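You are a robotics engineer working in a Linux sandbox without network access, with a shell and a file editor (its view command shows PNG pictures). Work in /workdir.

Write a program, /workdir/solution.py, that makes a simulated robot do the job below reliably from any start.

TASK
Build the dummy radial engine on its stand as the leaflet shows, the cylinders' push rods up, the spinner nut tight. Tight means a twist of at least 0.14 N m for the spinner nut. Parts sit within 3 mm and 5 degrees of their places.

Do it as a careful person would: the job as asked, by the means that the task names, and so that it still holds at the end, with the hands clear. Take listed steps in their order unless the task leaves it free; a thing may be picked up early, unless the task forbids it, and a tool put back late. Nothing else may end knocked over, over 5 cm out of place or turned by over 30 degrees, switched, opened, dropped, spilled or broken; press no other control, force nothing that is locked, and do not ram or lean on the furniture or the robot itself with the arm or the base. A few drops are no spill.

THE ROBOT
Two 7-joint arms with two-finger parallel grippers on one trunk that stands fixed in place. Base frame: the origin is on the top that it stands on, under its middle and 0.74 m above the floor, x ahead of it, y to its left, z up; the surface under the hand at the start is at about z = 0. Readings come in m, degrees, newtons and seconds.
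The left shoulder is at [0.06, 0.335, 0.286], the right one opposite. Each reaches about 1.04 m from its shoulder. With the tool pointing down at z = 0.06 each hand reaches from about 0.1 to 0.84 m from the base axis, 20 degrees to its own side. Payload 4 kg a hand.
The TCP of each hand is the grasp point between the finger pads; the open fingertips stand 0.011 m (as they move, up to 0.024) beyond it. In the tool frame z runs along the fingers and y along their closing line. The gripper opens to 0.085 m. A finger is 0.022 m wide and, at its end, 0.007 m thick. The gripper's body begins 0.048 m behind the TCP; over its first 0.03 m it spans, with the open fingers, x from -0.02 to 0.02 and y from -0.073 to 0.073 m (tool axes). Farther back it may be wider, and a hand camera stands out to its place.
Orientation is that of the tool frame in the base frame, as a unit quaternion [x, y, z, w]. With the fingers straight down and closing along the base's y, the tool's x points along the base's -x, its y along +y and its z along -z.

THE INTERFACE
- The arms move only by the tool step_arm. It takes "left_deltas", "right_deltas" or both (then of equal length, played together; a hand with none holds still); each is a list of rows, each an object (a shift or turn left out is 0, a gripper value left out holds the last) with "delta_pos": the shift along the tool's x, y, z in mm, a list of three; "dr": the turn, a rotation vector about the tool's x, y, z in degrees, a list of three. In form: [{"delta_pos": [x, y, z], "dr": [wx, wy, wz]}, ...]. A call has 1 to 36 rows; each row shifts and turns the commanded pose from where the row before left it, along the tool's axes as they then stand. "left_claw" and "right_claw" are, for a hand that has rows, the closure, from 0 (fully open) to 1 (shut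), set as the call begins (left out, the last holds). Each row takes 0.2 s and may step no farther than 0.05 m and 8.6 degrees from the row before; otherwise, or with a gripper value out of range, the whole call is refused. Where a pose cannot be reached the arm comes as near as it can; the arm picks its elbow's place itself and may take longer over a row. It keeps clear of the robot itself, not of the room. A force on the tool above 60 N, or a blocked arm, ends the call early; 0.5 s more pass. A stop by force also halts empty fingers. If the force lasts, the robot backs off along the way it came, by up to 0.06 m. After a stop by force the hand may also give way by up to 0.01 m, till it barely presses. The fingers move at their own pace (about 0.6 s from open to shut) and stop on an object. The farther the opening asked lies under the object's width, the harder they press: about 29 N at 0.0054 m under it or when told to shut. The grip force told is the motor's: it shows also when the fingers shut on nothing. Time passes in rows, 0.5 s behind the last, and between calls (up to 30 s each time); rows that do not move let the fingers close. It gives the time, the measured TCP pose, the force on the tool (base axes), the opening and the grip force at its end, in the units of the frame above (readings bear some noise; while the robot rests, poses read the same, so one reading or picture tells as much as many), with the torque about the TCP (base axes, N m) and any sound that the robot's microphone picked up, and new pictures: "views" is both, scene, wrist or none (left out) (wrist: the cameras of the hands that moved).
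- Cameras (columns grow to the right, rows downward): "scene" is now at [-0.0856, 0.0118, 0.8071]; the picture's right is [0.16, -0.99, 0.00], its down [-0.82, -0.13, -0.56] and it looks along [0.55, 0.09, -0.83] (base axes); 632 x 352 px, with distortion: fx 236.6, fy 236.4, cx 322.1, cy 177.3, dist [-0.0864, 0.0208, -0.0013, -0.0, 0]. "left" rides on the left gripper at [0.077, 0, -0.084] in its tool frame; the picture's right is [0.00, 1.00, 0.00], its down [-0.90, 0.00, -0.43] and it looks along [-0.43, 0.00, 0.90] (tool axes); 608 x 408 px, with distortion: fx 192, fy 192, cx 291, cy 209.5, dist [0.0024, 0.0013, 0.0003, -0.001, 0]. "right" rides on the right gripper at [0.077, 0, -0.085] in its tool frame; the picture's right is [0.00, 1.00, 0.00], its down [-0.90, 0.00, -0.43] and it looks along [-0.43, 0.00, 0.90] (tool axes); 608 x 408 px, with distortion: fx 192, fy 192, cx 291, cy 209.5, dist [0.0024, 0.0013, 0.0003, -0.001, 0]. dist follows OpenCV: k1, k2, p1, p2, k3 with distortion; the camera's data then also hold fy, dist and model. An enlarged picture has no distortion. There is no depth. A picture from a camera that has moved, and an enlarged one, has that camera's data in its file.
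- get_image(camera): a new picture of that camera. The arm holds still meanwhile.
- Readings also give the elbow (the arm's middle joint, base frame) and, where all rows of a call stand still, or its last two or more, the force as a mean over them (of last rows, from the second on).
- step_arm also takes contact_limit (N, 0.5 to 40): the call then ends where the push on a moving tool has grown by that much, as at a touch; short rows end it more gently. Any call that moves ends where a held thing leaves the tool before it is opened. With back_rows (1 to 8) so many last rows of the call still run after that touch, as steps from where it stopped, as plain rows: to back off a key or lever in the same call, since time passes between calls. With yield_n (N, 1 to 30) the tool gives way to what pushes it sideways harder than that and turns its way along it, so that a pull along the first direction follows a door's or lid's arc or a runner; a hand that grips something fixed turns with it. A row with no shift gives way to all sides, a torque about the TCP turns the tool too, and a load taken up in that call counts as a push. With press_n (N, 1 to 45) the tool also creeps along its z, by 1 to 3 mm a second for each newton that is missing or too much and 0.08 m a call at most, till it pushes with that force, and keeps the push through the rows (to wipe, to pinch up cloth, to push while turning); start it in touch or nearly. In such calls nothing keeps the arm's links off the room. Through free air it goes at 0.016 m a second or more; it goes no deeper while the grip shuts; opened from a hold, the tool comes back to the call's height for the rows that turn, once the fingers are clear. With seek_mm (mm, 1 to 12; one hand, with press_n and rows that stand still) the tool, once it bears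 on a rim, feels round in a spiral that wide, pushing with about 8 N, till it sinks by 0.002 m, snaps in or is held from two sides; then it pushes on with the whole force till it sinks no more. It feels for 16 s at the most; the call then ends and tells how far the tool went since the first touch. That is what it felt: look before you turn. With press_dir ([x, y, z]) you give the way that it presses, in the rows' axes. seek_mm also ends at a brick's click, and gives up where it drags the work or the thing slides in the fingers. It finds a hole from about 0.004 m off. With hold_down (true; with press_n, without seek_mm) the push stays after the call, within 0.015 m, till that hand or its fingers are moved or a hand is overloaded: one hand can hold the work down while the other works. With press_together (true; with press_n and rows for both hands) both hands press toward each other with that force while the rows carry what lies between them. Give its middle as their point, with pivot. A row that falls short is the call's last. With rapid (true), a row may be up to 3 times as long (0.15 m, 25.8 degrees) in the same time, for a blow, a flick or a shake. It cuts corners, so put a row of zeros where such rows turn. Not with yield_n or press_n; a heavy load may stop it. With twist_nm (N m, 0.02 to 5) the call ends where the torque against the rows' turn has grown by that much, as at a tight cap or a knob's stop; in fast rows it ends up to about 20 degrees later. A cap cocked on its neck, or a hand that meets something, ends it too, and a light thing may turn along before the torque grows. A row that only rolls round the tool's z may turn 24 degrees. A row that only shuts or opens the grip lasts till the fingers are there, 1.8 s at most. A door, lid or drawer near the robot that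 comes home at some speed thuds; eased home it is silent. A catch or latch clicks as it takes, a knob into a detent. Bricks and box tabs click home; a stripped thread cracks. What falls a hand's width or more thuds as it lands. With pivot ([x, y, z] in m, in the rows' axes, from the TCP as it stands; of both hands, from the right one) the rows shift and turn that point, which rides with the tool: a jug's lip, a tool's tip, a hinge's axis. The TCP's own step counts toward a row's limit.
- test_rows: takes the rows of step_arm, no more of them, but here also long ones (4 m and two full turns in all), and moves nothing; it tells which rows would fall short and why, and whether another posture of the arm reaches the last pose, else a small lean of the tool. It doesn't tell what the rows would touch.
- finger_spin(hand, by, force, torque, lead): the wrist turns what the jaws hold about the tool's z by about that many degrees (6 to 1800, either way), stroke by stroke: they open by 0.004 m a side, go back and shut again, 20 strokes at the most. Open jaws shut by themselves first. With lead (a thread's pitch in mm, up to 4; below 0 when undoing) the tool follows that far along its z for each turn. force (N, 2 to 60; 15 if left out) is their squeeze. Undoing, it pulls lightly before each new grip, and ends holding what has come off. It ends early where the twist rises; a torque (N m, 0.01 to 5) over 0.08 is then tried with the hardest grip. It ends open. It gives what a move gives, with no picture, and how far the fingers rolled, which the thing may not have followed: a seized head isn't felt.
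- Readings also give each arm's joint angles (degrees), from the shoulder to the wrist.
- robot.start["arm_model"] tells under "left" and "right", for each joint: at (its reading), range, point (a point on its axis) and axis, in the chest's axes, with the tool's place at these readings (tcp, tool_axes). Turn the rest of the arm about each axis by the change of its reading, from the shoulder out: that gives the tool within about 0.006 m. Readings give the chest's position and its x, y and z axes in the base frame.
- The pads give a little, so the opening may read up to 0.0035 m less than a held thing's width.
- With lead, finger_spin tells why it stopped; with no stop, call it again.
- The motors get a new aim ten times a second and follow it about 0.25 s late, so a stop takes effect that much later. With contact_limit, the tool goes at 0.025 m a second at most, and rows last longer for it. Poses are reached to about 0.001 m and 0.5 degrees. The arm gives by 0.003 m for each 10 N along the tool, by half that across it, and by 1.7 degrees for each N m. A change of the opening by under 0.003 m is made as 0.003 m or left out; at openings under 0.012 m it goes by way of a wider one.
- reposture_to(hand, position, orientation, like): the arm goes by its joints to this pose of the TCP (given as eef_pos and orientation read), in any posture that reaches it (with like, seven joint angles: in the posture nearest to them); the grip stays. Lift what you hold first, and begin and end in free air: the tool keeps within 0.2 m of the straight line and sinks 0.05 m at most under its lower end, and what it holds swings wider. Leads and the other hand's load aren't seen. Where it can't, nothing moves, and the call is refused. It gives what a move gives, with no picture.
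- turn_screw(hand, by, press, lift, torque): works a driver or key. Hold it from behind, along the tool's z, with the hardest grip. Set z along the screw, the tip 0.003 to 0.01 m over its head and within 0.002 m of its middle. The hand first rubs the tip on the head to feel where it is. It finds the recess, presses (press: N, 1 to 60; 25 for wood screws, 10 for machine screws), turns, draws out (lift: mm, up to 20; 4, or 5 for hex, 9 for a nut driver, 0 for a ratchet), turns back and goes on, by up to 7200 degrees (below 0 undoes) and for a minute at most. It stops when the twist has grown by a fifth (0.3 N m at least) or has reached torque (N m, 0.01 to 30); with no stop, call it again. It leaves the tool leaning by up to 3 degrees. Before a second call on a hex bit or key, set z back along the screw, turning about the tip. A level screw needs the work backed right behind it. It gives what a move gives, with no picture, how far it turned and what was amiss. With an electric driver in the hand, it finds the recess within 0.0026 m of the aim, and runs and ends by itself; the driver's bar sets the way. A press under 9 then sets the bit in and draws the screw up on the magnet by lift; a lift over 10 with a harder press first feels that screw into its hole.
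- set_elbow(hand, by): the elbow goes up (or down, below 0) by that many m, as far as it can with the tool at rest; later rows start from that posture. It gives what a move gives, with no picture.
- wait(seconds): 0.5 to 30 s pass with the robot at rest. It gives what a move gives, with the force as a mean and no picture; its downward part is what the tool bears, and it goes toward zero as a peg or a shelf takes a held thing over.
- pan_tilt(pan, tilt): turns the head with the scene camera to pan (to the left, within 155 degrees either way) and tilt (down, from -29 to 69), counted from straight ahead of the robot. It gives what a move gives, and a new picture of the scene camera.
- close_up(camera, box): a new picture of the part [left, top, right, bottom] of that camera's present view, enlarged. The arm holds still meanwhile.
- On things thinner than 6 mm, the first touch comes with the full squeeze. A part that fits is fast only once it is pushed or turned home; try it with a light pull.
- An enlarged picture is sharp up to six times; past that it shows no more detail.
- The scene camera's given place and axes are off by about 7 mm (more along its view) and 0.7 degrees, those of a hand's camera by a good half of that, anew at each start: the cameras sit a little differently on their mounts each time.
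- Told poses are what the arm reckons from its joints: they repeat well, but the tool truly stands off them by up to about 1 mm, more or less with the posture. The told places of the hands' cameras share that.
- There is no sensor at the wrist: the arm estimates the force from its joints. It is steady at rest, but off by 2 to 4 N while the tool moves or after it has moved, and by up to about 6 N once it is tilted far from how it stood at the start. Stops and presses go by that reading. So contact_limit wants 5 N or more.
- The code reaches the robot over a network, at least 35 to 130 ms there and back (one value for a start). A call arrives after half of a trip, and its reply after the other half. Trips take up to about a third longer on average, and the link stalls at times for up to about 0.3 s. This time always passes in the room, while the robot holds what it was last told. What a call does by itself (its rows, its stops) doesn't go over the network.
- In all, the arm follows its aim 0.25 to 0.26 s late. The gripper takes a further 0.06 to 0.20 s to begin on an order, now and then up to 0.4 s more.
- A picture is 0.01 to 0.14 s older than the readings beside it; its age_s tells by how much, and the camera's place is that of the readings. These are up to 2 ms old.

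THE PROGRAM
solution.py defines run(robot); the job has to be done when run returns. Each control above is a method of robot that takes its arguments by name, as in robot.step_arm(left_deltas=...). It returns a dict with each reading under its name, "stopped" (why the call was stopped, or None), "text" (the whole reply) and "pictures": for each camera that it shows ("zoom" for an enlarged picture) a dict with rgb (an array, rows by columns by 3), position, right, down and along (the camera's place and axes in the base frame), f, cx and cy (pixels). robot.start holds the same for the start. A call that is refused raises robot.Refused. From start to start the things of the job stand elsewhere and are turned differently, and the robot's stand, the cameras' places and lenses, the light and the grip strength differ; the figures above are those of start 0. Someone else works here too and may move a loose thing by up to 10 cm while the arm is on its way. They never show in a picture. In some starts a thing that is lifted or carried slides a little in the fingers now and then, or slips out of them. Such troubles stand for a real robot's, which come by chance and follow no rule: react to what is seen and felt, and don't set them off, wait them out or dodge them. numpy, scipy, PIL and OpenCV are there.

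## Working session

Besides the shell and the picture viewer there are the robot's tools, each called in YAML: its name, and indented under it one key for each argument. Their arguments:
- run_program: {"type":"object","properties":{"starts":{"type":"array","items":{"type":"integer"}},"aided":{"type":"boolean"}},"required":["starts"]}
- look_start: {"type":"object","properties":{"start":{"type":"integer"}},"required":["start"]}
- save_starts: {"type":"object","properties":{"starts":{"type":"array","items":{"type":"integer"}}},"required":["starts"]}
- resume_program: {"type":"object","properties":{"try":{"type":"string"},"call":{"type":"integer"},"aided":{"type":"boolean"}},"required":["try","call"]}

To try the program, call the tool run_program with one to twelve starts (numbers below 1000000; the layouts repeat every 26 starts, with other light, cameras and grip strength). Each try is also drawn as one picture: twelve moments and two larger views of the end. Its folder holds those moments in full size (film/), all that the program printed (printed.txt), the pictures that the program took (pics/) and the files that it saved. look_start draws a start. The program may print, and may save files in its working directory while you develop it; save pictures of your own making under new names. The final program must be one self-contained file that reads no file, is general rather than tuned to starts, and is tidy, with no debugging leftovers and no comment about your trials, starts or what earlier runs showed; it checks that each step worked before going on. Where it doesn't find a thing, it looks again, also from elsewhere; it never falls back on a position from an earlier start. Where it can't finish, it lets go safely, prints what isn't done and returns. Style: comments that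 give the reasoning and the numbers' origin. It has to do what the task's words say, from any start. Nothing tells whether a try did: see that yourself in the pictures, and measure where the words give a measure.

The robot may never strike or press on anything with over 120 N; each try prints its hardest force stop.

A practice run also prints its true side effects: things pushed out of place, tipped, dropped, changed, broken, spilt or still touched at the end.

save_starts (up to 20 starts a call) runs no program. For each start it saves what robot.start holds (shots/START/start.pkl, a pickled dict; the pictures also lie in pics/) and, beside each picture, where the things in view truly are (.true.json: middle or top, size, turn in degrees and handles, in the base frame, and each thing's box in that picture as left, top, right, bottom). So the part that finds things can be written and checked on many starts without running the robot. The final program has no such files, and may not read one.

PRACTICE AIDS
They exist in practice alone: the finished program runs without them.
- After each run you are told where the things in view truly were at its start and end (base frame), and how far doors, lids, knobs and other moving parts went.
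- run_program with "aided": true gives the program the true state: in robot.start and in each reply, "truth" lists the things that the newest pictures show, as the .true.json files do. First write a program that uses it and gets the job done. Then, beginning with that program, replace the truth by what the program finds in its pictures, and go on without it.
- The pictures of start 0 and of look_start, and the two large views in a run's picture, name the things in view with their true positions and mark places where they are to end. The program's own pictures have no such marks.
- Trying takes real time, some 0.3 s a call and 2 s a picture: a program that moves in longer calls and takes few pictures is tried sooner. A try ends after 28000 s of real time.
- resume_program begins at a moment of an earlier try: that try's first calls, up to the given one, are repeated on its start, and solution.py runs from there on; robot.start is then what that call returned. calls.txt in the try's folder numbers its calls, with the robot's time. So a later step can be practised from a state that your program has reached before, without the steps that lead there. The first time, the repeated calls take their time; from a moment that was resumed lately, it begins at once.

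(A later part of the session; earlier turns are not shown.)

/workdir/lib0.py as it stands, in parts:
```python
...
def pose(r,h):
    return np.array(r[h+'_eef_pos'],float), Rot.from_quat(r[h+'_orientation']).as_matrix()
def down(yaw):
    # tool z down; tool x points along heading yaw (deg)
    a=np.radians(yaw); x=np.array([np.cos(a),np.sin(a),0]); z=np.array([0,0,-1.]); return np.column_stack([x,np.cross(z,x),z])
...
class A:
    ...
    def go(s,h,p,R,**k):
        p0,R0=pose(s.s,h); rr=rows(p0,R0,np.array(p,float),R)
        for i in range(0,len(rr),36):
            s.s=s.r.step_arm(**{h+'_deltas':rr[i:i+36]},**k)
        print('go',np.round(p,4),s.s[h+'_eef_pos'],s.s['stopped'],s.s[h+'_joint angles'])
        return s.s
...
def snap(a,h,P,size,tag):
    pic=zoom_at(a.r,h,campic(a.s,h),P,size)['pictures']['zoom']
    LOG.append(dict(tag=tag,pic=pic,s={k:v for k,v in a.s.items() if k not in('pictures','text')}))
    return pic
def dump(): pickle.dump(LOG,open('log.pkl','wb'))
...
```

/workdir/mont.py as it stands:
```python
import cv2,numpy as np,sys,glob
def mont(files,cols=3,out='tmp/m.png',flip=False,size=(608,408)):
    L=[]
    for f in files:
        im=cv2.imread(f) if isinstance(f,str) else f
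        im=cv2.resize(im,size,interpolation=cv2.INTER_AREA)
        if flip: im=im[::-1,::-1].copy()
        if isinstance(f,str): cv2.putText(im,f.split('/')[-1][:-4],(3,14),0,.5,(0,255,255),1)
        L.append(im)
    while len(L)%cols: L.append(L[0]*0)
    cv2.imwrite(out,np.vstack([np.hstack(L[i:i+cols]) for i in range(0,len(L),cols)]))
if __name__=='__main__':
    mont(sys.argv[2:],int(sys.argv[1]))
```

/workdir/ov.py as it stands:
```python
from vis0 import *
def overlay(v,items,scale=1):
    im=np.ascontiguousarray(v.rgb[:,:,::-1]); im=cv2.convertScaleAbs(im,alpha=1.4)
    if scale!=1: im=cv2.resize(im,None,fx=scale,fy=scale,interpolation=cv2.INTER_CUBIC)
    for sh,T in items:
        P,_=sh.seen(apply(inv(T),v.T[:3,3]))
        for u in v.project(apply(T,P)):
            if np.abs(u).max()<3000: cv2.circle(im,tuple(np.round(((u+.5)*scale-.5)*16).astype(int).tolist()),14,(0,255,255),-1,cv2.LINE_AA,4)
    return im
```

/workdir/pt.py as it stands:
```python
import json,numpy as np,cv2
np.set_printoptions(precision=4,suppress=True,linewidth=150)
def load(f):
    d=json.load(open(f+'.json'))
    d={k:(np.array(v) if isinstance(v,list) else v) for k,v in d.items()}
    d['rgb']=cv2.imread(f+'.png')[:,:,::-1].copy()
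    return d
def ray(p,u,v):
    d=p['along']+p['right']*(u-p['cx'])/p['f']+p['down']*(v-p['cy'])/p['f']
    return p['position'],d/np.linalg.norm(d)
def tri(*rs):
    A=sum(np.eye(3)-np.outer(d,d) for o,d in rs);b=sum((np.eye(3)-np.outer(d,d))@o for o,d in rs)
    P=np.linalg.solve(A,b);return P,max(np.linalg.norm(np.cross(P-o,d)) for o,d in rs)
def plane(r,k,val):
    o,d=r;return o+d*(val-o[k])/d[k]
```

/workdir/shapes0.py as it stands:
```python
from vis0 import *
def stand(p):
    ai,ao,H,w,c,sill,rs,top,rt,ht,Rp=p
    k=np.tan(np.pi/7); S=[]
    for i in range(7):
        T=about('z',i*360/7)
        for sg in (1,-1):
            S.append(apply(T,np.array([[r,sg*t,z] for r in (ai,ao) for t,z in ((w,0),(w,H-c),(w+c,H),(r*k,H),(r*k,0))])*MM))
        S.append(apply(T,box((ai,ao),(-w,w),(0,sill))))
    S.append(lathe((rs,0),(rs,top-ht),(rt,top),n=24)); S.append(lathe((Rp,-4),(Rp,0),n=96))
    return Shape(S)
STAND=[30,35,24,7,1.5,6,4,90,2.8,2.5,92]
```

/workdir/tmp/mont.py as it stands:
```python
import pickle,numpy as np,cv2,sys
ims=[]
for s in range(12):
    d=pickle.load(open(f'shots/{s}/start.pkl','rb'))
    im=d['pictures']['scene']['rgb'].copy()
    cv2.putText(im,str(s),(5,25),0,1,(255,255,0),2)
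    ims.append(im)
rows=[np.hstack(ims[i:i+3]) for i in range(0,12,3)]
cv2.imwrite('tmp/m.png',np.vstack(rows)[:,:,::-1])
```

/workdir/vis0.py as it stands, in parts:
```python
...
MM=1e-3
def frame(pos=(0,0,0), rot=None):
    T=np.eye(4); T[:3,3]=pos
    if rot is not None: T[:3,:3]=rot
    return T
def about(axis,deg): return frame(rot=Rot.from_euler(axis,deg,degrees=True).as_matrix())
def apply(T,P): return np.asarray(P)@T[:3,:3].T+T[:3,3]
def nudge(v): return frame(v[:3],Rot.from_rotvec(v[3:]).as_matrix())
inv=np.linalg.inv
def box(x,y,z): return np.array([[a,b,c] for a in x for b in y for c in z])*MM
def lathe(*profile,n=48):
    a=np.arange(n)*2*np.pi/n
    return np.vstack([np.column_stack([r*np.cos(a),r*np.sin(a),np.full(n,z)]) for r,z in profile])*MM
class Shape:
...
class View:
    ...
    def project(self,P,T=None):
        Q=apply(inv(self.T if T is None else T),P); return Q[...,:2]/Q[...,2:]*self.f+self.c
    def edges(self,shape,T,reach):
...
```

```bash
cd /workdir; cat > dims.py <<'E'
from shapes0 import *
from scipy.spatial import cKDTree
import pickle
np.set_printoptions(precision=3,suppress=True,linewidth=170)
def bundle(build,p,free,views,T,X=np.eye(4),eye=False,reaches=(14,10,7,5,4,3,3,3),sig=(.5e-3,.002),dof=(0,1,2,5)):
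    # unknowns: shape params, object pose, hand-eye, per view nudge (prior sig)
    p=np.array(p,float); D=[np.zeros(6) for v in views]; nf=len(free); N=nf+12+6*len(views)
    for reach in reaches:
        sh=build(p); dP=[]
        tree=cKDTree(np.hstack([sh.pts,np.abs(sh.tan)*1e-3]))
        for k in free:
            q=p.copy();q[k]+=1e-3; s2=build(q); d,i=cKDTree(s2.pts).query(sh.pts); dP.append((s2.pts[i]-sh.pts)*(d<1e-5)[:,None]/1e-3)
        tree=cKDTree(sh.pts)
        H=np.zeros((N,N));g=np.zeros(N);st=[]
        for j,v in enumerate(views):
            v.T=v.told@nudge(D[j])@X
            P,uv,n,tot=v.edges(sh,T,reach)
            if len(P)<5: st.append((0,0));continue
            res=lambda P,T,C:((v.project(apply(T,P),C)-uv)*n).sum(1)
            r=res(P,T,v.T); J=np.zeros((len(P),N)); i=tree.query(P)[1]
            for k in range(nf): J[:,k]=(res(P+dP[k][i]*1e-3,T,v.T)-r)/1e-3
            for k in range(6):
                e=np.eye(6)[k]*1e-6
                if k in dof: J[:,nf+k]=(res(P,nudge(e*[1,1,1,0,0,0])@T@nudge(e*[0,0,0,1,1,1]),v.T)-r)/1e-6
                c=(res(P,T,v.T@nudge(e))-r)/1e-6
                if eye: J[:,nf+6+k]=c
                J[:,nf+12+6*j+k]=c
            w=1/(1+(r/max(.7,reach/4))**2)**2/4
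            H+=J.T@(J*w[:,None]);g+=J.T@(w*r);st.append((round(float((np.abs(r)<1).sum()/tot),2),round(float(np.median(np.abs(r))),2)))
            pr=np.array([sig[0]]*3+[sig[1]]*3)**-2;s=slice(nf+12+6*j,nf+18+6*j);H[s,s]+=np.diag(pr);g[s]+=pr*D[j]
        H+=np.diag([1/1.**2]*nf+[1e2]*12+[0]*(N-nf-12))
        x=-np.linalg.solve(H,g)
        p[free]+=x[:nf];e=x[nf:nf+6];T=nudge(e*[1,1,1,0,0,0])@T@nudge(e*[0,0,0,1,1,1]);X=X@nudge(x[nf+6:nf+12])
        for j in range(len(views)): D[j]+=x[nf+12+6*j:nf+18+6*j]
    print(st);print('p',p);print('T',T[:3,3]*1e3,Rot.from_matrix(T[:3,:3]).as_euler('xyz',degrees=True));print('X',X[:3,3]*1e3,Rot.from_matrix(X[:3,:3]).as_rotvec(degrees=True))
    for j,v in enumerate(views): v.T=v.told@nudge(D[j])@X
    return p,T,X,np.array(D)
E
python3 -c "
from dims import *
L=pickle.load(open('runs/008_start1/log.pkl','rb'))
V=[View(l['pic']) for l in L if l['tag']=='stand']
T=frame([.4542,.2045,.0453])@about('z',-90)
p=STAND;p[7]=96
p,T,X,D=bundle(stand,p,[],V,T,eye=True,reaches=(30,30,25,20,14,10,7),sig=(1e-4,1e-4))
p,T,X,D=bundle(stand,p,list(range(11)),V,T,X,eye=True)
print(D*[1e3,1e3,1e3,57.3,57.3,57.3])
for v in V: print((v.told@X@inv(v.T)@T)[:3,3]*1e3-T[:3,3]*1e3)
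pickle.dump((p,T,X),open('tmp/cal.pkl','wb'))
from mont import *
mont([l['pic']['rgb'][:,:,::-1] for l in L if l['tag'] in ('cyl',)]+[l['pic']['rgb'][:,:,::-1] for l in L if l['tag'] in ('nut',)][:1],3)
"

```

```text
[(0.74, 0.43), (0.88, 0.38), (0.9, 0.31), (0.87, 0.34), (0.88, 0.3), (0.89, 0.35), (0.74, 0.56), (0.75, 0.54), (0.19, 2.63), (0.13, 3.17), (0.15, 3.45), (0.71, 0.55), (0.87, 0.33), (0.87, 0.36)]
p [30.  35.  24.   7.   1.5  6.   4.  96.   2.8  2.5 92. ]
T [451.198 206.195  42.951] [  0.   0. -90.]
X [-2.319 -3.238  2.307] [-0.32  -0.201 -0.033]
[(0.94, 0.13), (0.94, 0.14), (0.94, 0.13), (0.94, 0.15), (0.93, 0.13), (0.94, 0.13), (0.93, 0.12), (0.91, 0.19), (0.94, 0.14), (0.94, 0.15), (0.91, 0.14), (0.93, 0.15), (0.94, 0.12), (0.93, 0.13)]
p [29.931 35.141 24.506  7.34   1.337  6.093  3.962 95.821  3.018  4.196 92.112]
T [450.572 206.754  42.507] [  0.      0.    -90.029]
X [-3.331 -3.631  2.345] [-0.381 -0.097 -0.071]
[[-0.075 -0.114  0.     0.069  0.085  0.036]
 [ 0.067 -0.08   0.01   0.059  0.024 -0.024]
 [ 0.152  0.042  0.041  0.06  -0.024  0.008]
 [ 0.194  0.03  -0.005  0.079 -0.022 -0.041]
 [ 0.153  0.127  0.02   0.015 -0.036 -0.009]
 [ 0.153  0.081 -0.048 -0.042 -0.05   0.032]
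 [-0.145 -0.09  -0.169 -0.041 -0.025  0.   ]
 [-0.095  0.001 -0.021 -0.021 -0.01  -0.025]
 [ 0.044 -0.017 -0.018 -0.07   0.017  0.005]
 [-0.123 -0.008  0.185 -0.033  0.032  0.03 ]
 [ 0.103 -0.11   0.05  -0.035  0.061  0.004]
 [-0.002  0.133  0.052 -0.073  0.015  0.012]
 [-0.179  0.081 -0.093 -0.023 -0.04  -0.032]
 [-0.245 -0.076 -0.003  0.057 -0.028  0.004]]
[ 0.315 -0.346  0.112]
[ 0.054 -0.324  0.1  ]
[-0.094 -0.166  0.076]
[-0.112 -0.216  0.151]
[ 0.05   0.041 -0.023]
[ 0.222  0.114 -0.015]
[-0.035 -0.241 -0.161]
[ 0.022 -0.161 -0.065]
[ 0.225 -0.16  -0.087]
[-0.044 -0.197  0.133]
[ 0.397 -0.249  0.066]
[ 0.426 -0.36  -0.131]
[ 0.301 -0.355 -0.159]
[ 0.397 -0.389  0.117]
```

View /workdir/tmp/m.png

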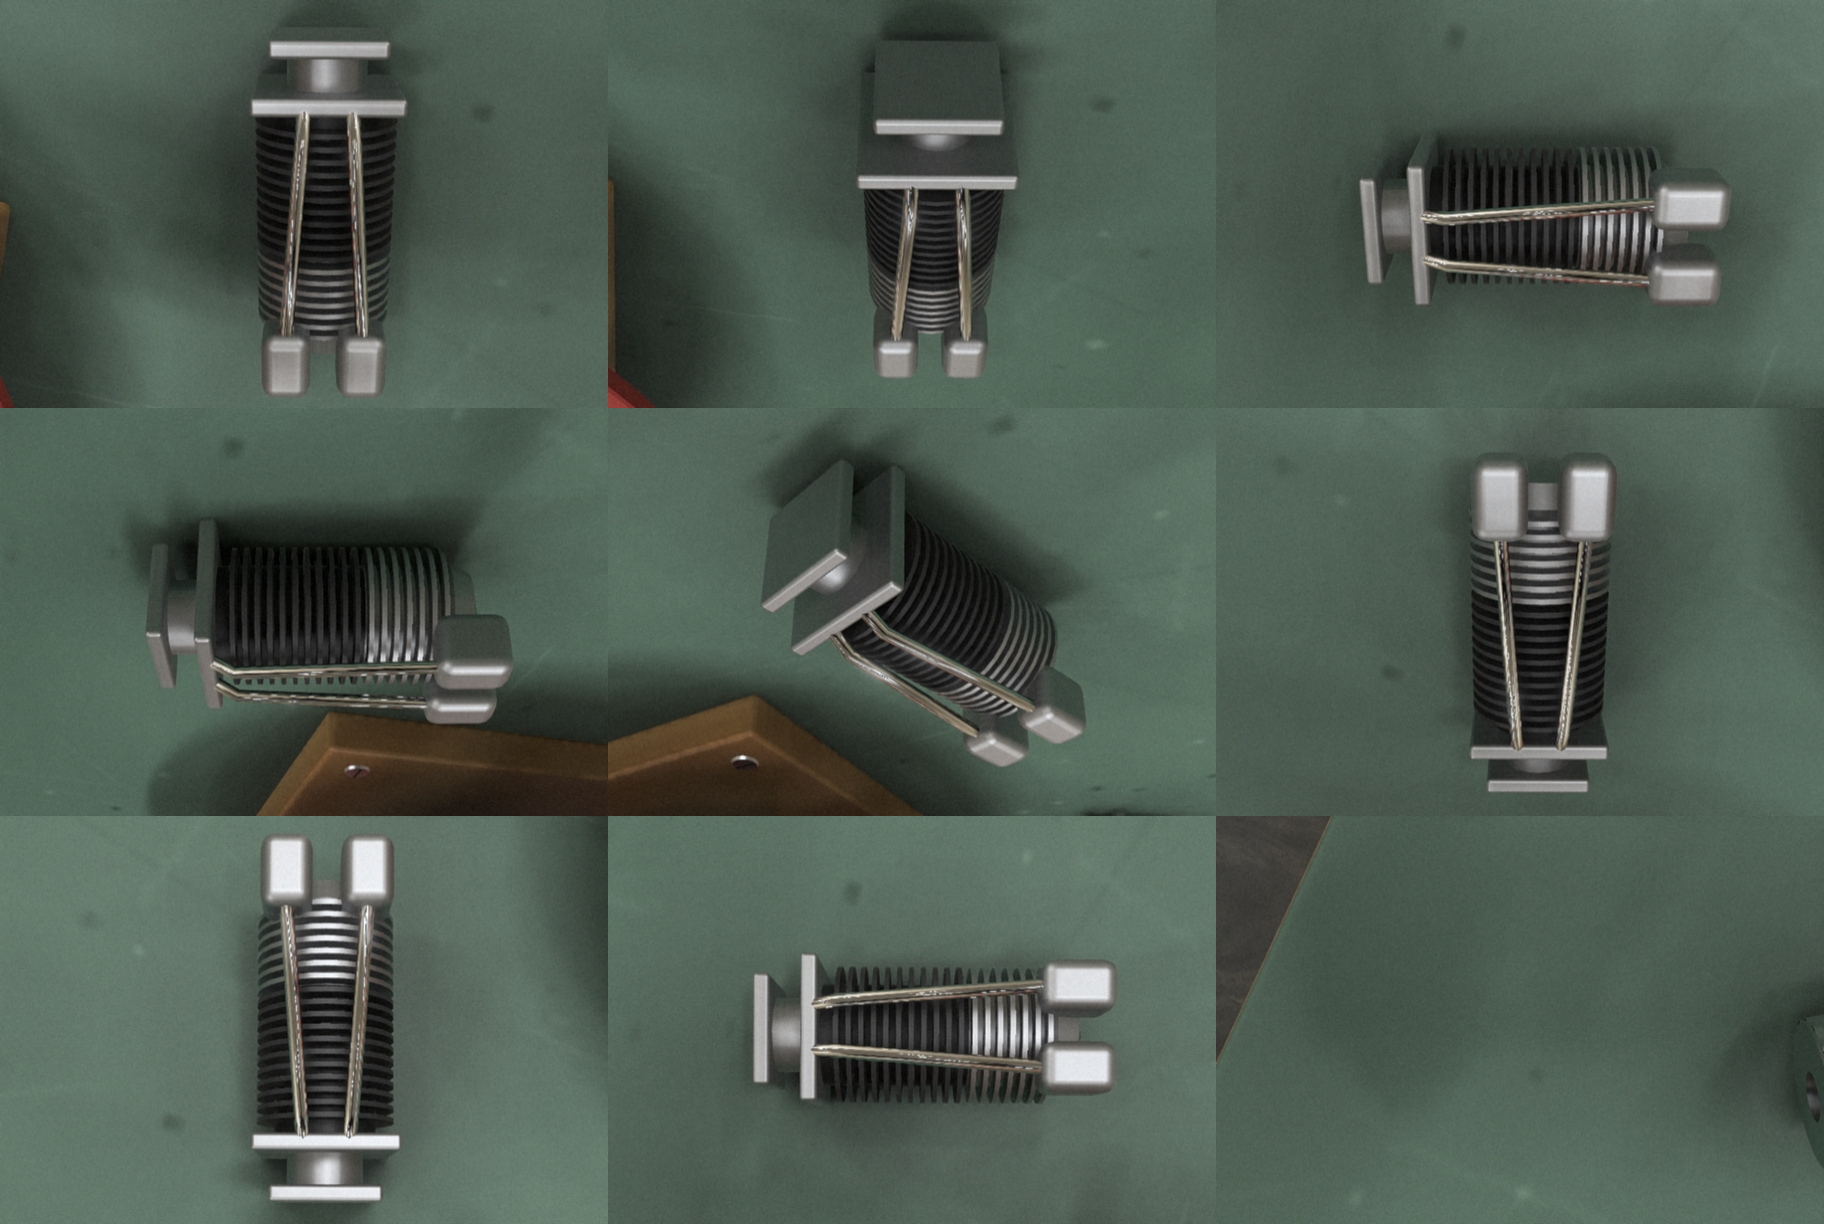

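```bash
cd /workdir; cat >> shapes0.py <<'E'
LYING=about('y',90)
def rounded(x,y,z,r):
    n=np.array([[np.cos(a)*np.cos(b),np.sin(a)*np.cos(b),np.sin(b)] for a in np.radians(np.arange(0,360,22.5)) for b in np.radians(np.arange(-90,91,22.5))])
    core=box(*[(a+r,b-r) for a,b in (x,y,z)])
    return (core[:,None]+n*r*MM).reshape(-1,3)
def cyl(p):
    x0,x1,x2,x3,wi,hi,wo,ho,rn,rb,xb,r0,r1,y0,y1,z0,z1,rr,ya,za,yb,zb,rod=p
    S=[box((x0,x1),(-wi,wi),(-hi,hi)),box((x2,x3),(-wo,wo),(-ho,ho)),apply(LYING,lathe((rn,x1),(rn,x2),n=24)),apply(LYING,lathe((rb,x3),(rb,xb),n=24))]
    ring=apply(LYING,lathe((rod,0),n=16))
    for s in (1,-1):
        S.append(rounded((r0,r1),(y0,y1),(z0,z1),rr)*[1,s,1])
        S.append(np.vstack([ring+np.array([x3+3,s*ya,za])*MM,ring+np.array([r0,s*yb,zb])*MM]))
    return Shape(S)
CYL=[-5.5,-3.3,3.3,5.5,10,10,13,13,6.8,12.7,46,45.5,57.5,2.5,11,5,18,1.5,4,14,6.5,15,1.1]
E
python3 -c "
from dims import *;from ov import *;from mont import *
L=pickle.load(open('runs/008_start1/log.pkl','rb'));_,_,X=pickle.load(open('tmp/cal.pkl','rb'))
V=[View(l['pic']) for l in L if l['tag']=='cyl']
T=frame([0.575,0.292,0.013])@about('z',-74)@frame([-.026,0,0])
p,T,X,D=bundle(cyl,CYL,[],V,T,X,reaches=(12,10,7,7,5),sig=(2e-4,1e-3))
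p,T,X,D=bundle(cyl,p,[0,1,3]+list(range(4,10))+list(range(11,23)),V,T,X,reaches=(8,7,6,5,4,4,3,3,3,3),sig=(2e-4,1e-3))
mont([overlay(v,[(cyl(p),T)],1.5) for v in (V[2],V[3],V[5],V[4])],2,size=(912,612))
"

```

```text
[(0.42, 1.22), (0.45, 1.16), (0.25, 1.78), (0.26, 1.64), (0.33, 1.49), (0.33, 1.43), (0.47, 1.04), (0.46, 1.1)]
p [-5.5 -3.3  3.3  5.5 10.  10.  13.  13.   6.8 12.7 46.  45.5 57.5  2.5 11.   5.  18.   1.5  4.  14.   6.5 15.   1.1]
T [568.397 316.767  12.175] [  0.     0.   -74.59]
X [-3.331 -3.631  2.345] [-0.381 -0.097 -0.071]
[(0.53, 0.86), (0.61, 0.73), (0.29, 1.35), (0.66, 0.71), (0.66, 0.64), (0.69, 0.49), (0.56, 0.69), (0.6, 0.48)]
p [-5.459 -3.044  3.3    5.839  9.917  9.679 12.833 12.652  7.07  12.575 46.    44.83  57.762  2.835 11.156  5.377 18.072  2.546  4.187 14.21   6.61  15.309  1.007]
T [568.741 316.937  12.224] [  0.      0.    -74.702]
X [-3.331 -3.631  2.345] [-0.381 -0.097 -0.071]
```

View /workdir/tmp/m.png

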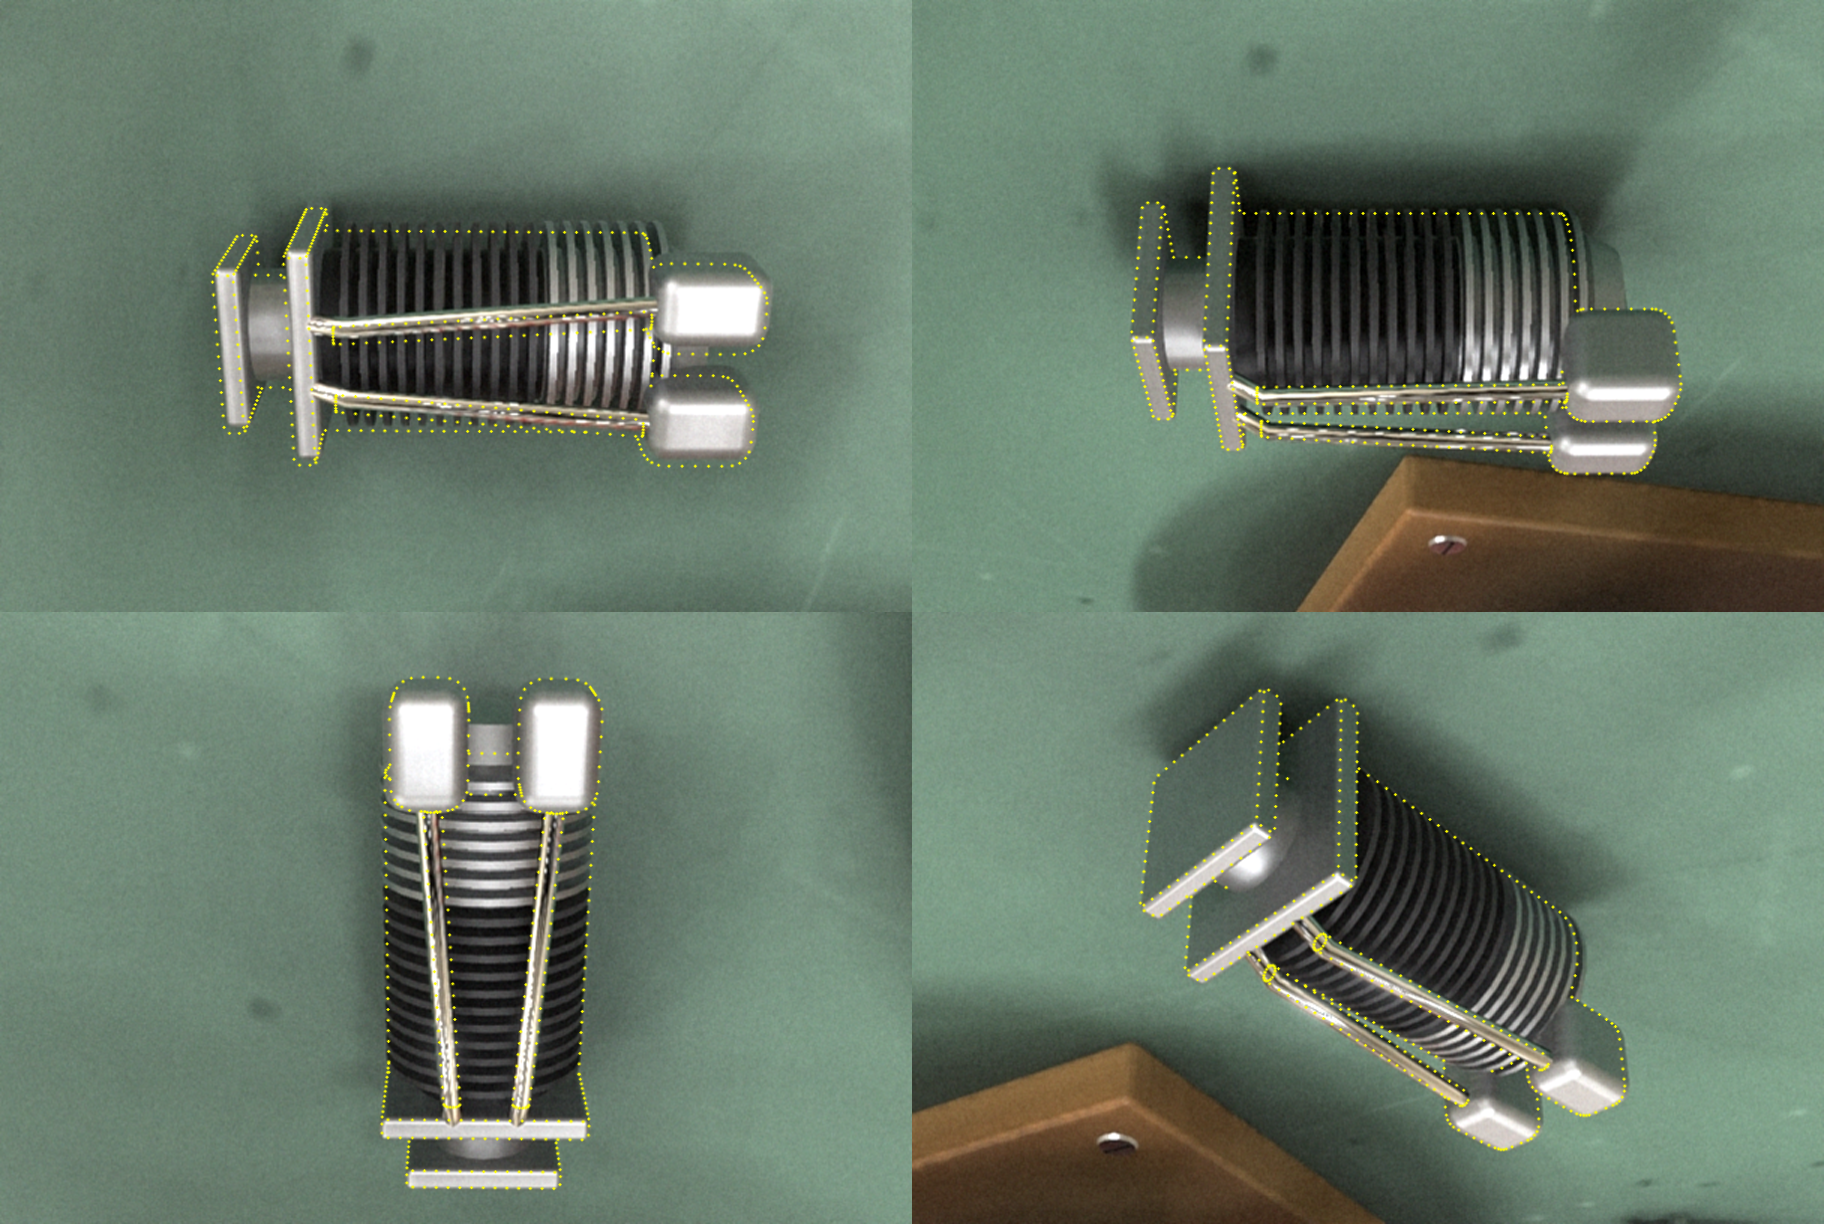

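```bash
cd /workdir
cat >> shapes0.py <<'E'
def cover(p):
    R,h,r1,r2,h2,rb,H,c,rh=p
    return Shape([lathe((R,0),(R,h)),lathe((r1,h),(r2,h2)),lathe((rb,h2),(rb,H-c),(rb-c,H))],[(rh,H,1),(rh,0,-1)])
COVER=[34.5,3,29,24,14,15,30,1,4.5]
def disc(p):
    R,H,c,rh=p
    return Shape([lathe((R-c,0),(R,c),(R,H-c),(R-c,H))],[(rh,H,1),(rh,0,-1)])
def nut(p):
    R,h,H,rh,a,b,c,d=p
    return Shape([lathe((R,0),(R,h),(a,20),(b,25),(c,29),(d,31.8),(1,H),n=32)],[(rh,0,-1),])
NUT=[13,15,33,4,12.2,10.3,7.4,3.8]
E
python3 -c "
from dims import *;from ov import *;from mont import *
L=pickle.load(open('runs/008_start1/log.pkl','rb'));_,_,X=pickle.load(open('tmp/cal.pkl','rb'))
out=[]
def do(tag,build,p,T,free,k=1,dof=(0,1,2)):
    V=[View(l['pic']) for l in L if l['tag']==tag][:3];print(tag)
    p,T,_,D=bundle(build,p,[],V,T,X,reaches=(14,12,10,7,7,5),sig=(2e-4,1e-3),dof=dof)
    p,T,_,D=bundle(build,p,free,V,T,X,reaches=(8,7,6,5,4,4,3,3,3,3),sig=(2e-4,1e-3),dof=dof)
    out.append(overlay(V[k],[(build(p),T)]))
do('cover',cover,COVER,frame([.2814,.233,-.0005]),list(range(9)),2)
do('ring',disc,[23,10,1.5,16],frame([.3064,.113,-.0005]),[0,2,3],2)
do('hub',disc,[13,12,.5,4.5],frame([.1174,.148,-.0005]),[0,3],0)
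do('washer',disc,[12,4,.5,4.5],frame([.1834,.305,.0135]),[0,3],0)
do('prop',disc,[12,12,.5,4.5],frame([.3734,.386,-.0005]),[0,3],1)
from pt import load
V=[View(load('runs/005_start1/pics/'+n)) for n in('029_zoom','032_zoom')]
T=frame([.6145,.405,.0125])@about('z',-58)@LYING@frame([0,0,-.0165])
for a in (0,):
  p,T,_,D=bundle(nut,NUT,[],V,T,X,reaches=(25,20,14,12,10,7,7,5),sig=(2e-4,1e-3),dof=(0,1,2,3,4))
  p,T,_,D=bundle(nut,p,[0,2,3,4,5,6,7],V,T,X,reaches=(8,7,6,5,4,4,3,3,3,3),sig=(2e-4,1e-3),dof=(0,1,2,3,4))
  out.append(overlay(V[0],[(nut(p),T)]))
F=[l for l in L if l['tag']=='fing']
out+=[F[4]['pic']['rgb'][:,:,::-1],F[6]['pic']['rgb'][:,:,::-1],[l for l in L if l['tag']=='prop'][3]['pic']['rgb'][:,:,::-1]]
mont(out,3)
"

```

```text
cover
[(0.63, 0.66), (0.77, 0.45), (0.43, 1.11)]
p [34.5  3.  29.  24.  14.  15.  30.   1.   4.5]
T [281.807 232.782  -0.177] [0. 0. 0.]
X [-3.331 -3.631  2.345] [-0.381 -0.097 -0.071]
[(0.82, 0.17), (0.96, 0.09), (0.84, 0.17)]
p [34.515  3.996 28.38  24.017 14.03  15.02  30.015  1.213  4.203]
T [281.812 232.781  -0.492] [0. 0. 0.]
X [-3.331 -3.631  2.345] [-0.381 -0.097 -0.071]
ring
[(0.49, 1.03), (0.2, 1.53), (0.4, 1.38)]
p [23.  10.   1.5 16. ]
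T [306.373 112.172  -1.709] [0. 0. 0.]
X [-3.331 -3.631  2.345] [-0.381 -0.097 -0.071]
[(0.95, 0.16), (0.43, 0.28), (0.94, 0.17)]
p [23.015 10.     2.021 16.503]
T [306.285 113.097  -0.387] [0. 0. 0.]
X [-3.331 -3.631  2.345] [-0.381 -0.097 -0.071]
hub
[(0.35, 1.33), (0.2, 1.8), (0.71, 0.6)]
p [13.  12.   0.5  4.5]
T [118.436 148.473   0.228] [0. 0. 0.]
X [-3.331 -3.631  2.345] [-0.381 -0.097 -0.071]
[(0.83, 0.29), (0.2, 0.98), (0.81, 0.27)]
p [12.971 12.     0.5    4.097]
T [117.727 147.969  -0.234] [0. 0. 0.]
X [-3.331 -3.631  2.345] [-0.381 -0.097 -0.071]
washer
[(0.65, 0.71), (0.69, 0.44), (0.78, 0.29)]
p [12.   4.   0.5  4.5]
T [184.14  304.392  13.645] [0. 0. 0.]
X [-3.331 -3.631  2.345] [-0.381 -0.097 -0.071]
[(0.75, 0.33), (0.79, 0.33), (0.91, 0.17)]
p [11.999  4.     0.5    4.173]
T [184.106 304.398  13.585] [0. 0. 0.]
X [-3.331 -3.631  2.345] [-0.381 -0.097 -0.071]
prop
[(0.5, 0.83), (0.74, 0.52), (0.46, 1.19)]
p [12.  12.   0.5  4.5]
T [373.785 385.772  -0.116] [0. 0. 0.]
X [-3.331 -3.631  2.345] [-0.381 -0.097 -0.071]
[(0.67, 0.36), (0.88, 0.32), (0.7, 0.31)]
p [12.026 12.     0.5    4.211]
T [373.79  385.664  -0.218] [0. 0. 0.]
X [-3.331 -3.631  2.345] [-0.381 -0.097 -0.071]
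[(0.15, 1.57), (0.24, 1.13)]
p [13.  15.  33.   4.  12.2 10.3  7.4  3.8]
T [605.9799 420.4042  13.5226] [177.3151  89.4595 114.7115]
X [-3.331  -3.6311  2.3451] [-0.3811 -0.0966 -0.0712]
[(0.31, 0.58), (0.3, 0.84)]
p [13.1898 15.     32.4727  4.1781 12.3849  9.8903  7.376   3.0644]
T [606.0404 420.0751  13.4575] [176.9998  89.5216 114.1418]
X [-3.331  -3.6311  2.3451] [-0.3811 -0.0966 -0.0712]
```

View /workdir/tmp/m.png

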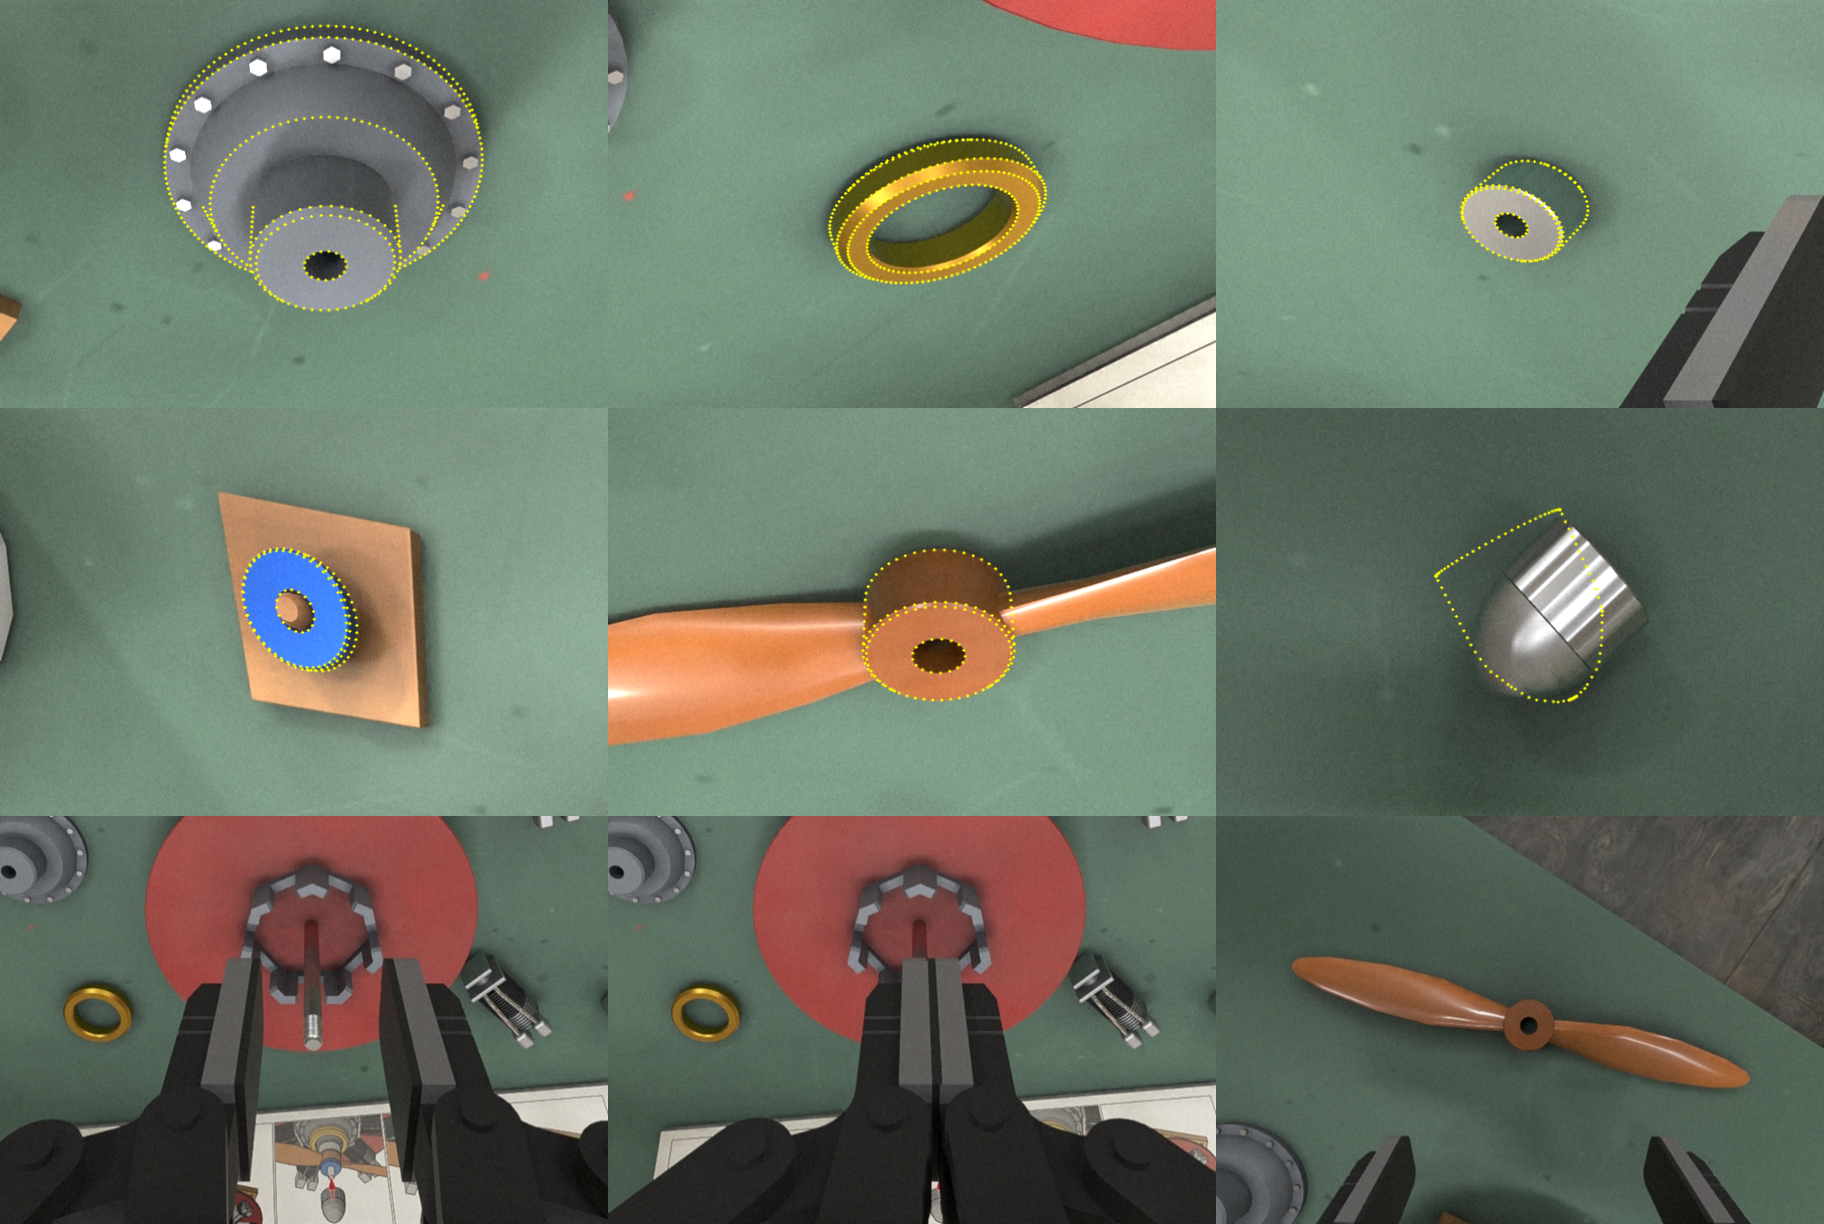

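```bash
cd /workdir
cat lib0.py > solution.py; cat >> solution.py <<'E'
def run(robot):
    a=A(robot); h='left'
    def st(d=(0,0,0),n=1,dr=(0,0,0),**k):
        a.s=r=robot.step_arm(left_deltas=[{'delta_pos':[x/n for x in d],'dr':[x/n for x in dr]}]*n,**k)
        print('st',d,k,np.round(np.array(r['left_eef_pos'])*1e3,1),r['left_orientation'],r['left_ft_force'],r['left_gripper_width'],r['left_gripper_force'],r['stopped'],r['t'])
        return r
    a.go(h,[.5,.3,.2],down(180))
    for d in [(0,0,0)]*2+[(5,0,0),(-5,0,0)]*2+[(0,0,5)]*4+[(.3,0,0)]*5+[(0,.3,0)]*5: st(d)
    C=np.array([.5687,.3169,.0122]);u=np.array([np.cos(np.radians(-74.7)),np.sin(np.radians(-74.7)),0])
    G=C+u*.024
    a.go(h,[*G[:2],.2],down(-74.7),left_claw=.5)
    a.go(h,[*G[:2],.028],down(-74.7))
    st(left_claw=1); 
    p,R=pose(a.s,h); snap(a,h,p+R@[0,0,.012],0.11,'held')
    st((0,0,-100),3); p,R=pose(a.s,h); snap(a,h,p+R@[0,0,.012],0.11,'held')
    S=np.array([.4506,.2067,.0425]); yaw=-90+360/7
    u=np.array([np.cos(np.radians(yaw)),np.sin(np.radians(yaw)),0]); G=S+u*(.0325+.024)
    a.go(h,[*G[:2],.13],down(yaw))
    a.go(h,[*G[:2],.0425+.0245+.013+.016+.003],down(yaw))
    p,R=pose(a.s,h); snap(a,h,p+R@[-.015,0,.02],0.14,'ins')
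    r=st((0,0,30),6,contact_limit=8); print(r['text'])
    p,R=pose(a.s,h); snap(a,h,p+R@[-.015,0,.02],0.14,'ins')
    r=st((0,0,0),8,press_n=12); print(r['text'])
    st(left_claw=.55)
    p,R=pose(a.s,h); snap(a,h,p+R@[-.015,0,.02],0.14,'ins')
    st((0,0,-60),2)
    p,R=pose(a.s,h); snap(a,h,G,0.14,'ins')
    dump()
E
```

```text
(no output)
```

run_program:
  starts: [1]

```text
start 1: the program ran to its end; ended at 30 s after 37 calls; force stops 0; side effects: none; picture: runs/009_start1/film.png
truly, at the start (base frame, m): finned cylinder middle [0.883, 0.304, 0.015], turned 37.0 degrees; finned cylinder middle [0.575, 0.292, 0.015], turned -74.0 degrees; finned cylinder middle [0.698, 0.323, 0.015], turned -54.0 degrees; finned cylinder middle [0.77, 0.402, 0.015], turned 164.0 degrees; finned cylinder middle [0.577, 0.134, 0.015], turned -45.0 degrees; finned cylinder middle [0.68, 0.118, 0.015], turned -22.0 degrees; finned cylinder middle [0.822, 0.203, 0.015], turned -54.0 degrees; crankcase cover middle [0.281, 0.233, 0.015], turned -178.0 degrees; ignition ring middle [0.306, 0.113, 0.005], turned -147.0 degrees; drive hub middle [0.117, 0.148, 0.006], turned 49.0 degrees; wooden propeller middle [0.373, 0.386, 0.006], turned 16.0 degrees; propeller washer middle [0.183, 0.305, 0.016], turned 171.0 degrees; spinner nut middle [0.614, 0.405, 0.013], turned -148.0 degrees; leaflet middle [0.474, -0.072, 0.133], turned -173.0 degrees
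truly, at the end (base frame, m): finned cylinder middle [0.883, 0.304, 0.015], turned 37.0 degrees; finned cylinder middle [0.575, 0.292, 0.015], turned -74.0 degrees; finned cylinder middle [0.698, 0.323, 0.015], turned -54.0 degrees; finned cylinder middle [0.77, 0.402, 0.015], turned 164.0 degrees; finned cylinder middle [0.577, 0.134, 0.015], turned -45.0 degrees; finned cylinder middle [0.68, 0.118, 0.015], turned -22.0 degrees; finned cylinder middle [0.822, 0.203, 0.015], turned -54.0 degrees; crankcase cover middle [0.281, 0.233, 0.015], turned -178.0 degrees; ignition ring middle [0.306, 0.113, 0.005], turned -147.0 degrees; drive hub middle [0.117, 0.148, 0.006], turned 49.0 degrees; wooden propeller middle [0.373, 0.386, 0.006], turned 16.0 degrees; propeller washer middle [0.183, 0.305, 0.016], turned 171.0 degrees; spinner nut middle [0.614, 0.405, 0.013], turned -148.0 degrees; leaflet middle [0.474, -0.072, 0.133], turned -173.0 degrees
02.3, -175.2]
go [0.4948 0.1715 0.099 ] [0.5264, 0.2977, 0.2861] None [47.4, 53.2, 100.7, 83.5, -53.9, 102.4, -175.2]
st (0, 0, 30) {'contact_limit': 8} [526.5 297.6 275.8] [-0.333, 0.943, -0.001, 0.001] [-1.0, -0.6, 0.8] 0.0 27.4 None 26.4
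t: 26.4
left_eef_pos: [0.5265, 0.2976, 0.2758]
left_orientation: [-0.333, 0.943, -0.001, 0.001]
left_ft_force: [-1.0, -0.6, 0.8]
left_ft_torque: [0.27, -0.05, 0.1]
left_gripper_width: 0.0
left_gripper_force: 27.4
left_joint angles: [47.7, 53.1, 99.3, 84.9, -53.7, 100.5, -175.2]
left_elbow: [0.299, 0.0869, 0.533]
left hand out of reach, approached as far as the arm can: row 3 (row 3: the arm would meet the other arm; short by 0.004 m and 0.0 degrees)
right_eef_pos: [0.3756, -0.0198, 0.3406]
right_orientation: [0.0, 1.0, 0.0, 0.0]
right_ft_force: [-0.7, 0.2, -0.5]
right_ft_torque: [-0.02, -0.11, -0.02]
right_gripper_width: 0.085
right_gripper_force: 0.1
right_joint angles: [43.6, 18.0, -1.0, 78.5, 0.3, 83.5, 135.4]
right_elbow: [0.1581, -0.2441, 0.686]
left joints allow a turn about the tool's z of: [360.0, 0.0]
chest position: [-0.0002, 0.0, 0.2857]
chest axes: [[1.0, 0.0, 0.0], [0.0, 1.0, 0.0], [0.0, 0.0, 1.0]]
head pan, tilt: [26.7, 56.6]
st (0, 0, 0) {'press_n': 12} [526.5 297.8 273.3] [-0.333, 0.943, -0.002, 0.001] [-1.0, -0.2, 0.5] 0.0 27.1 None 27.3
t: 27.3
left_eef_pos: [0.5265, 0.2978, 0.2733]
left_orientation: [-0.333, 0.943, -0.002, 0.001]
left_ft_force: [-1.0, -0.2, 0.5]
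left_ft_torque: [0.08, -0.11, 0.04]
left_gripper_width: 0.0
left_gripper_force: 27.1
left_joint angles: [47.7, 53.3, 99.2, 85.2, -53.8, 100.2, -175.1]
left_elbow: [0.2991, 0.086, 0.5319]
left hand out of reach, approached as far as the arm can: row 1 (row 1: the arm would meet the robot's body; short by 0.0 m and 0.0 degrees)
right_eef_pos: [0.3756, -0.0198, 0.3406]
right_orientation: [0.0, 1.0, 0.0, 0.0]
right_ft_force: [-0.6, 0.1, -0.4]
right_ft_torque: [-0.01, -0.08, -0.02]
right_gripper_width: 0.085
right_gripper_force: 0.1
right_joint angles: [43.6, 18.1, -1.0, 78.5, 0.3, 83.5, 135.4]
right_elbow: [0.1581, -0.2441, 0.686]
left joints allow a turn about the tool's z of: [360.0, 0.0]
chest position: [-0.0002, 0.0, 0.2857]
chest axes: [[1.0, 0.0, 0.0], [0.0, 1.0, 0.0], [0.0, 0.0, 1.0]]
head pan, tilt: [26.7, 56.6]
st (0, 0, 0) {'left_claw': 0.55} [526.5 297.8 273.3] [-0.333, 0.943, -0.001, 0.001] [-0.9, -0.2, 0.7] 0.0378 0.1 None 28.5
st (0, 0, -60) {} [526.1 298.  332.9] [-0.334, 0.943, -0.001, 0.002] [-0.5, -0.8, 0.3] 0.0378 0.0 None 29.6
```

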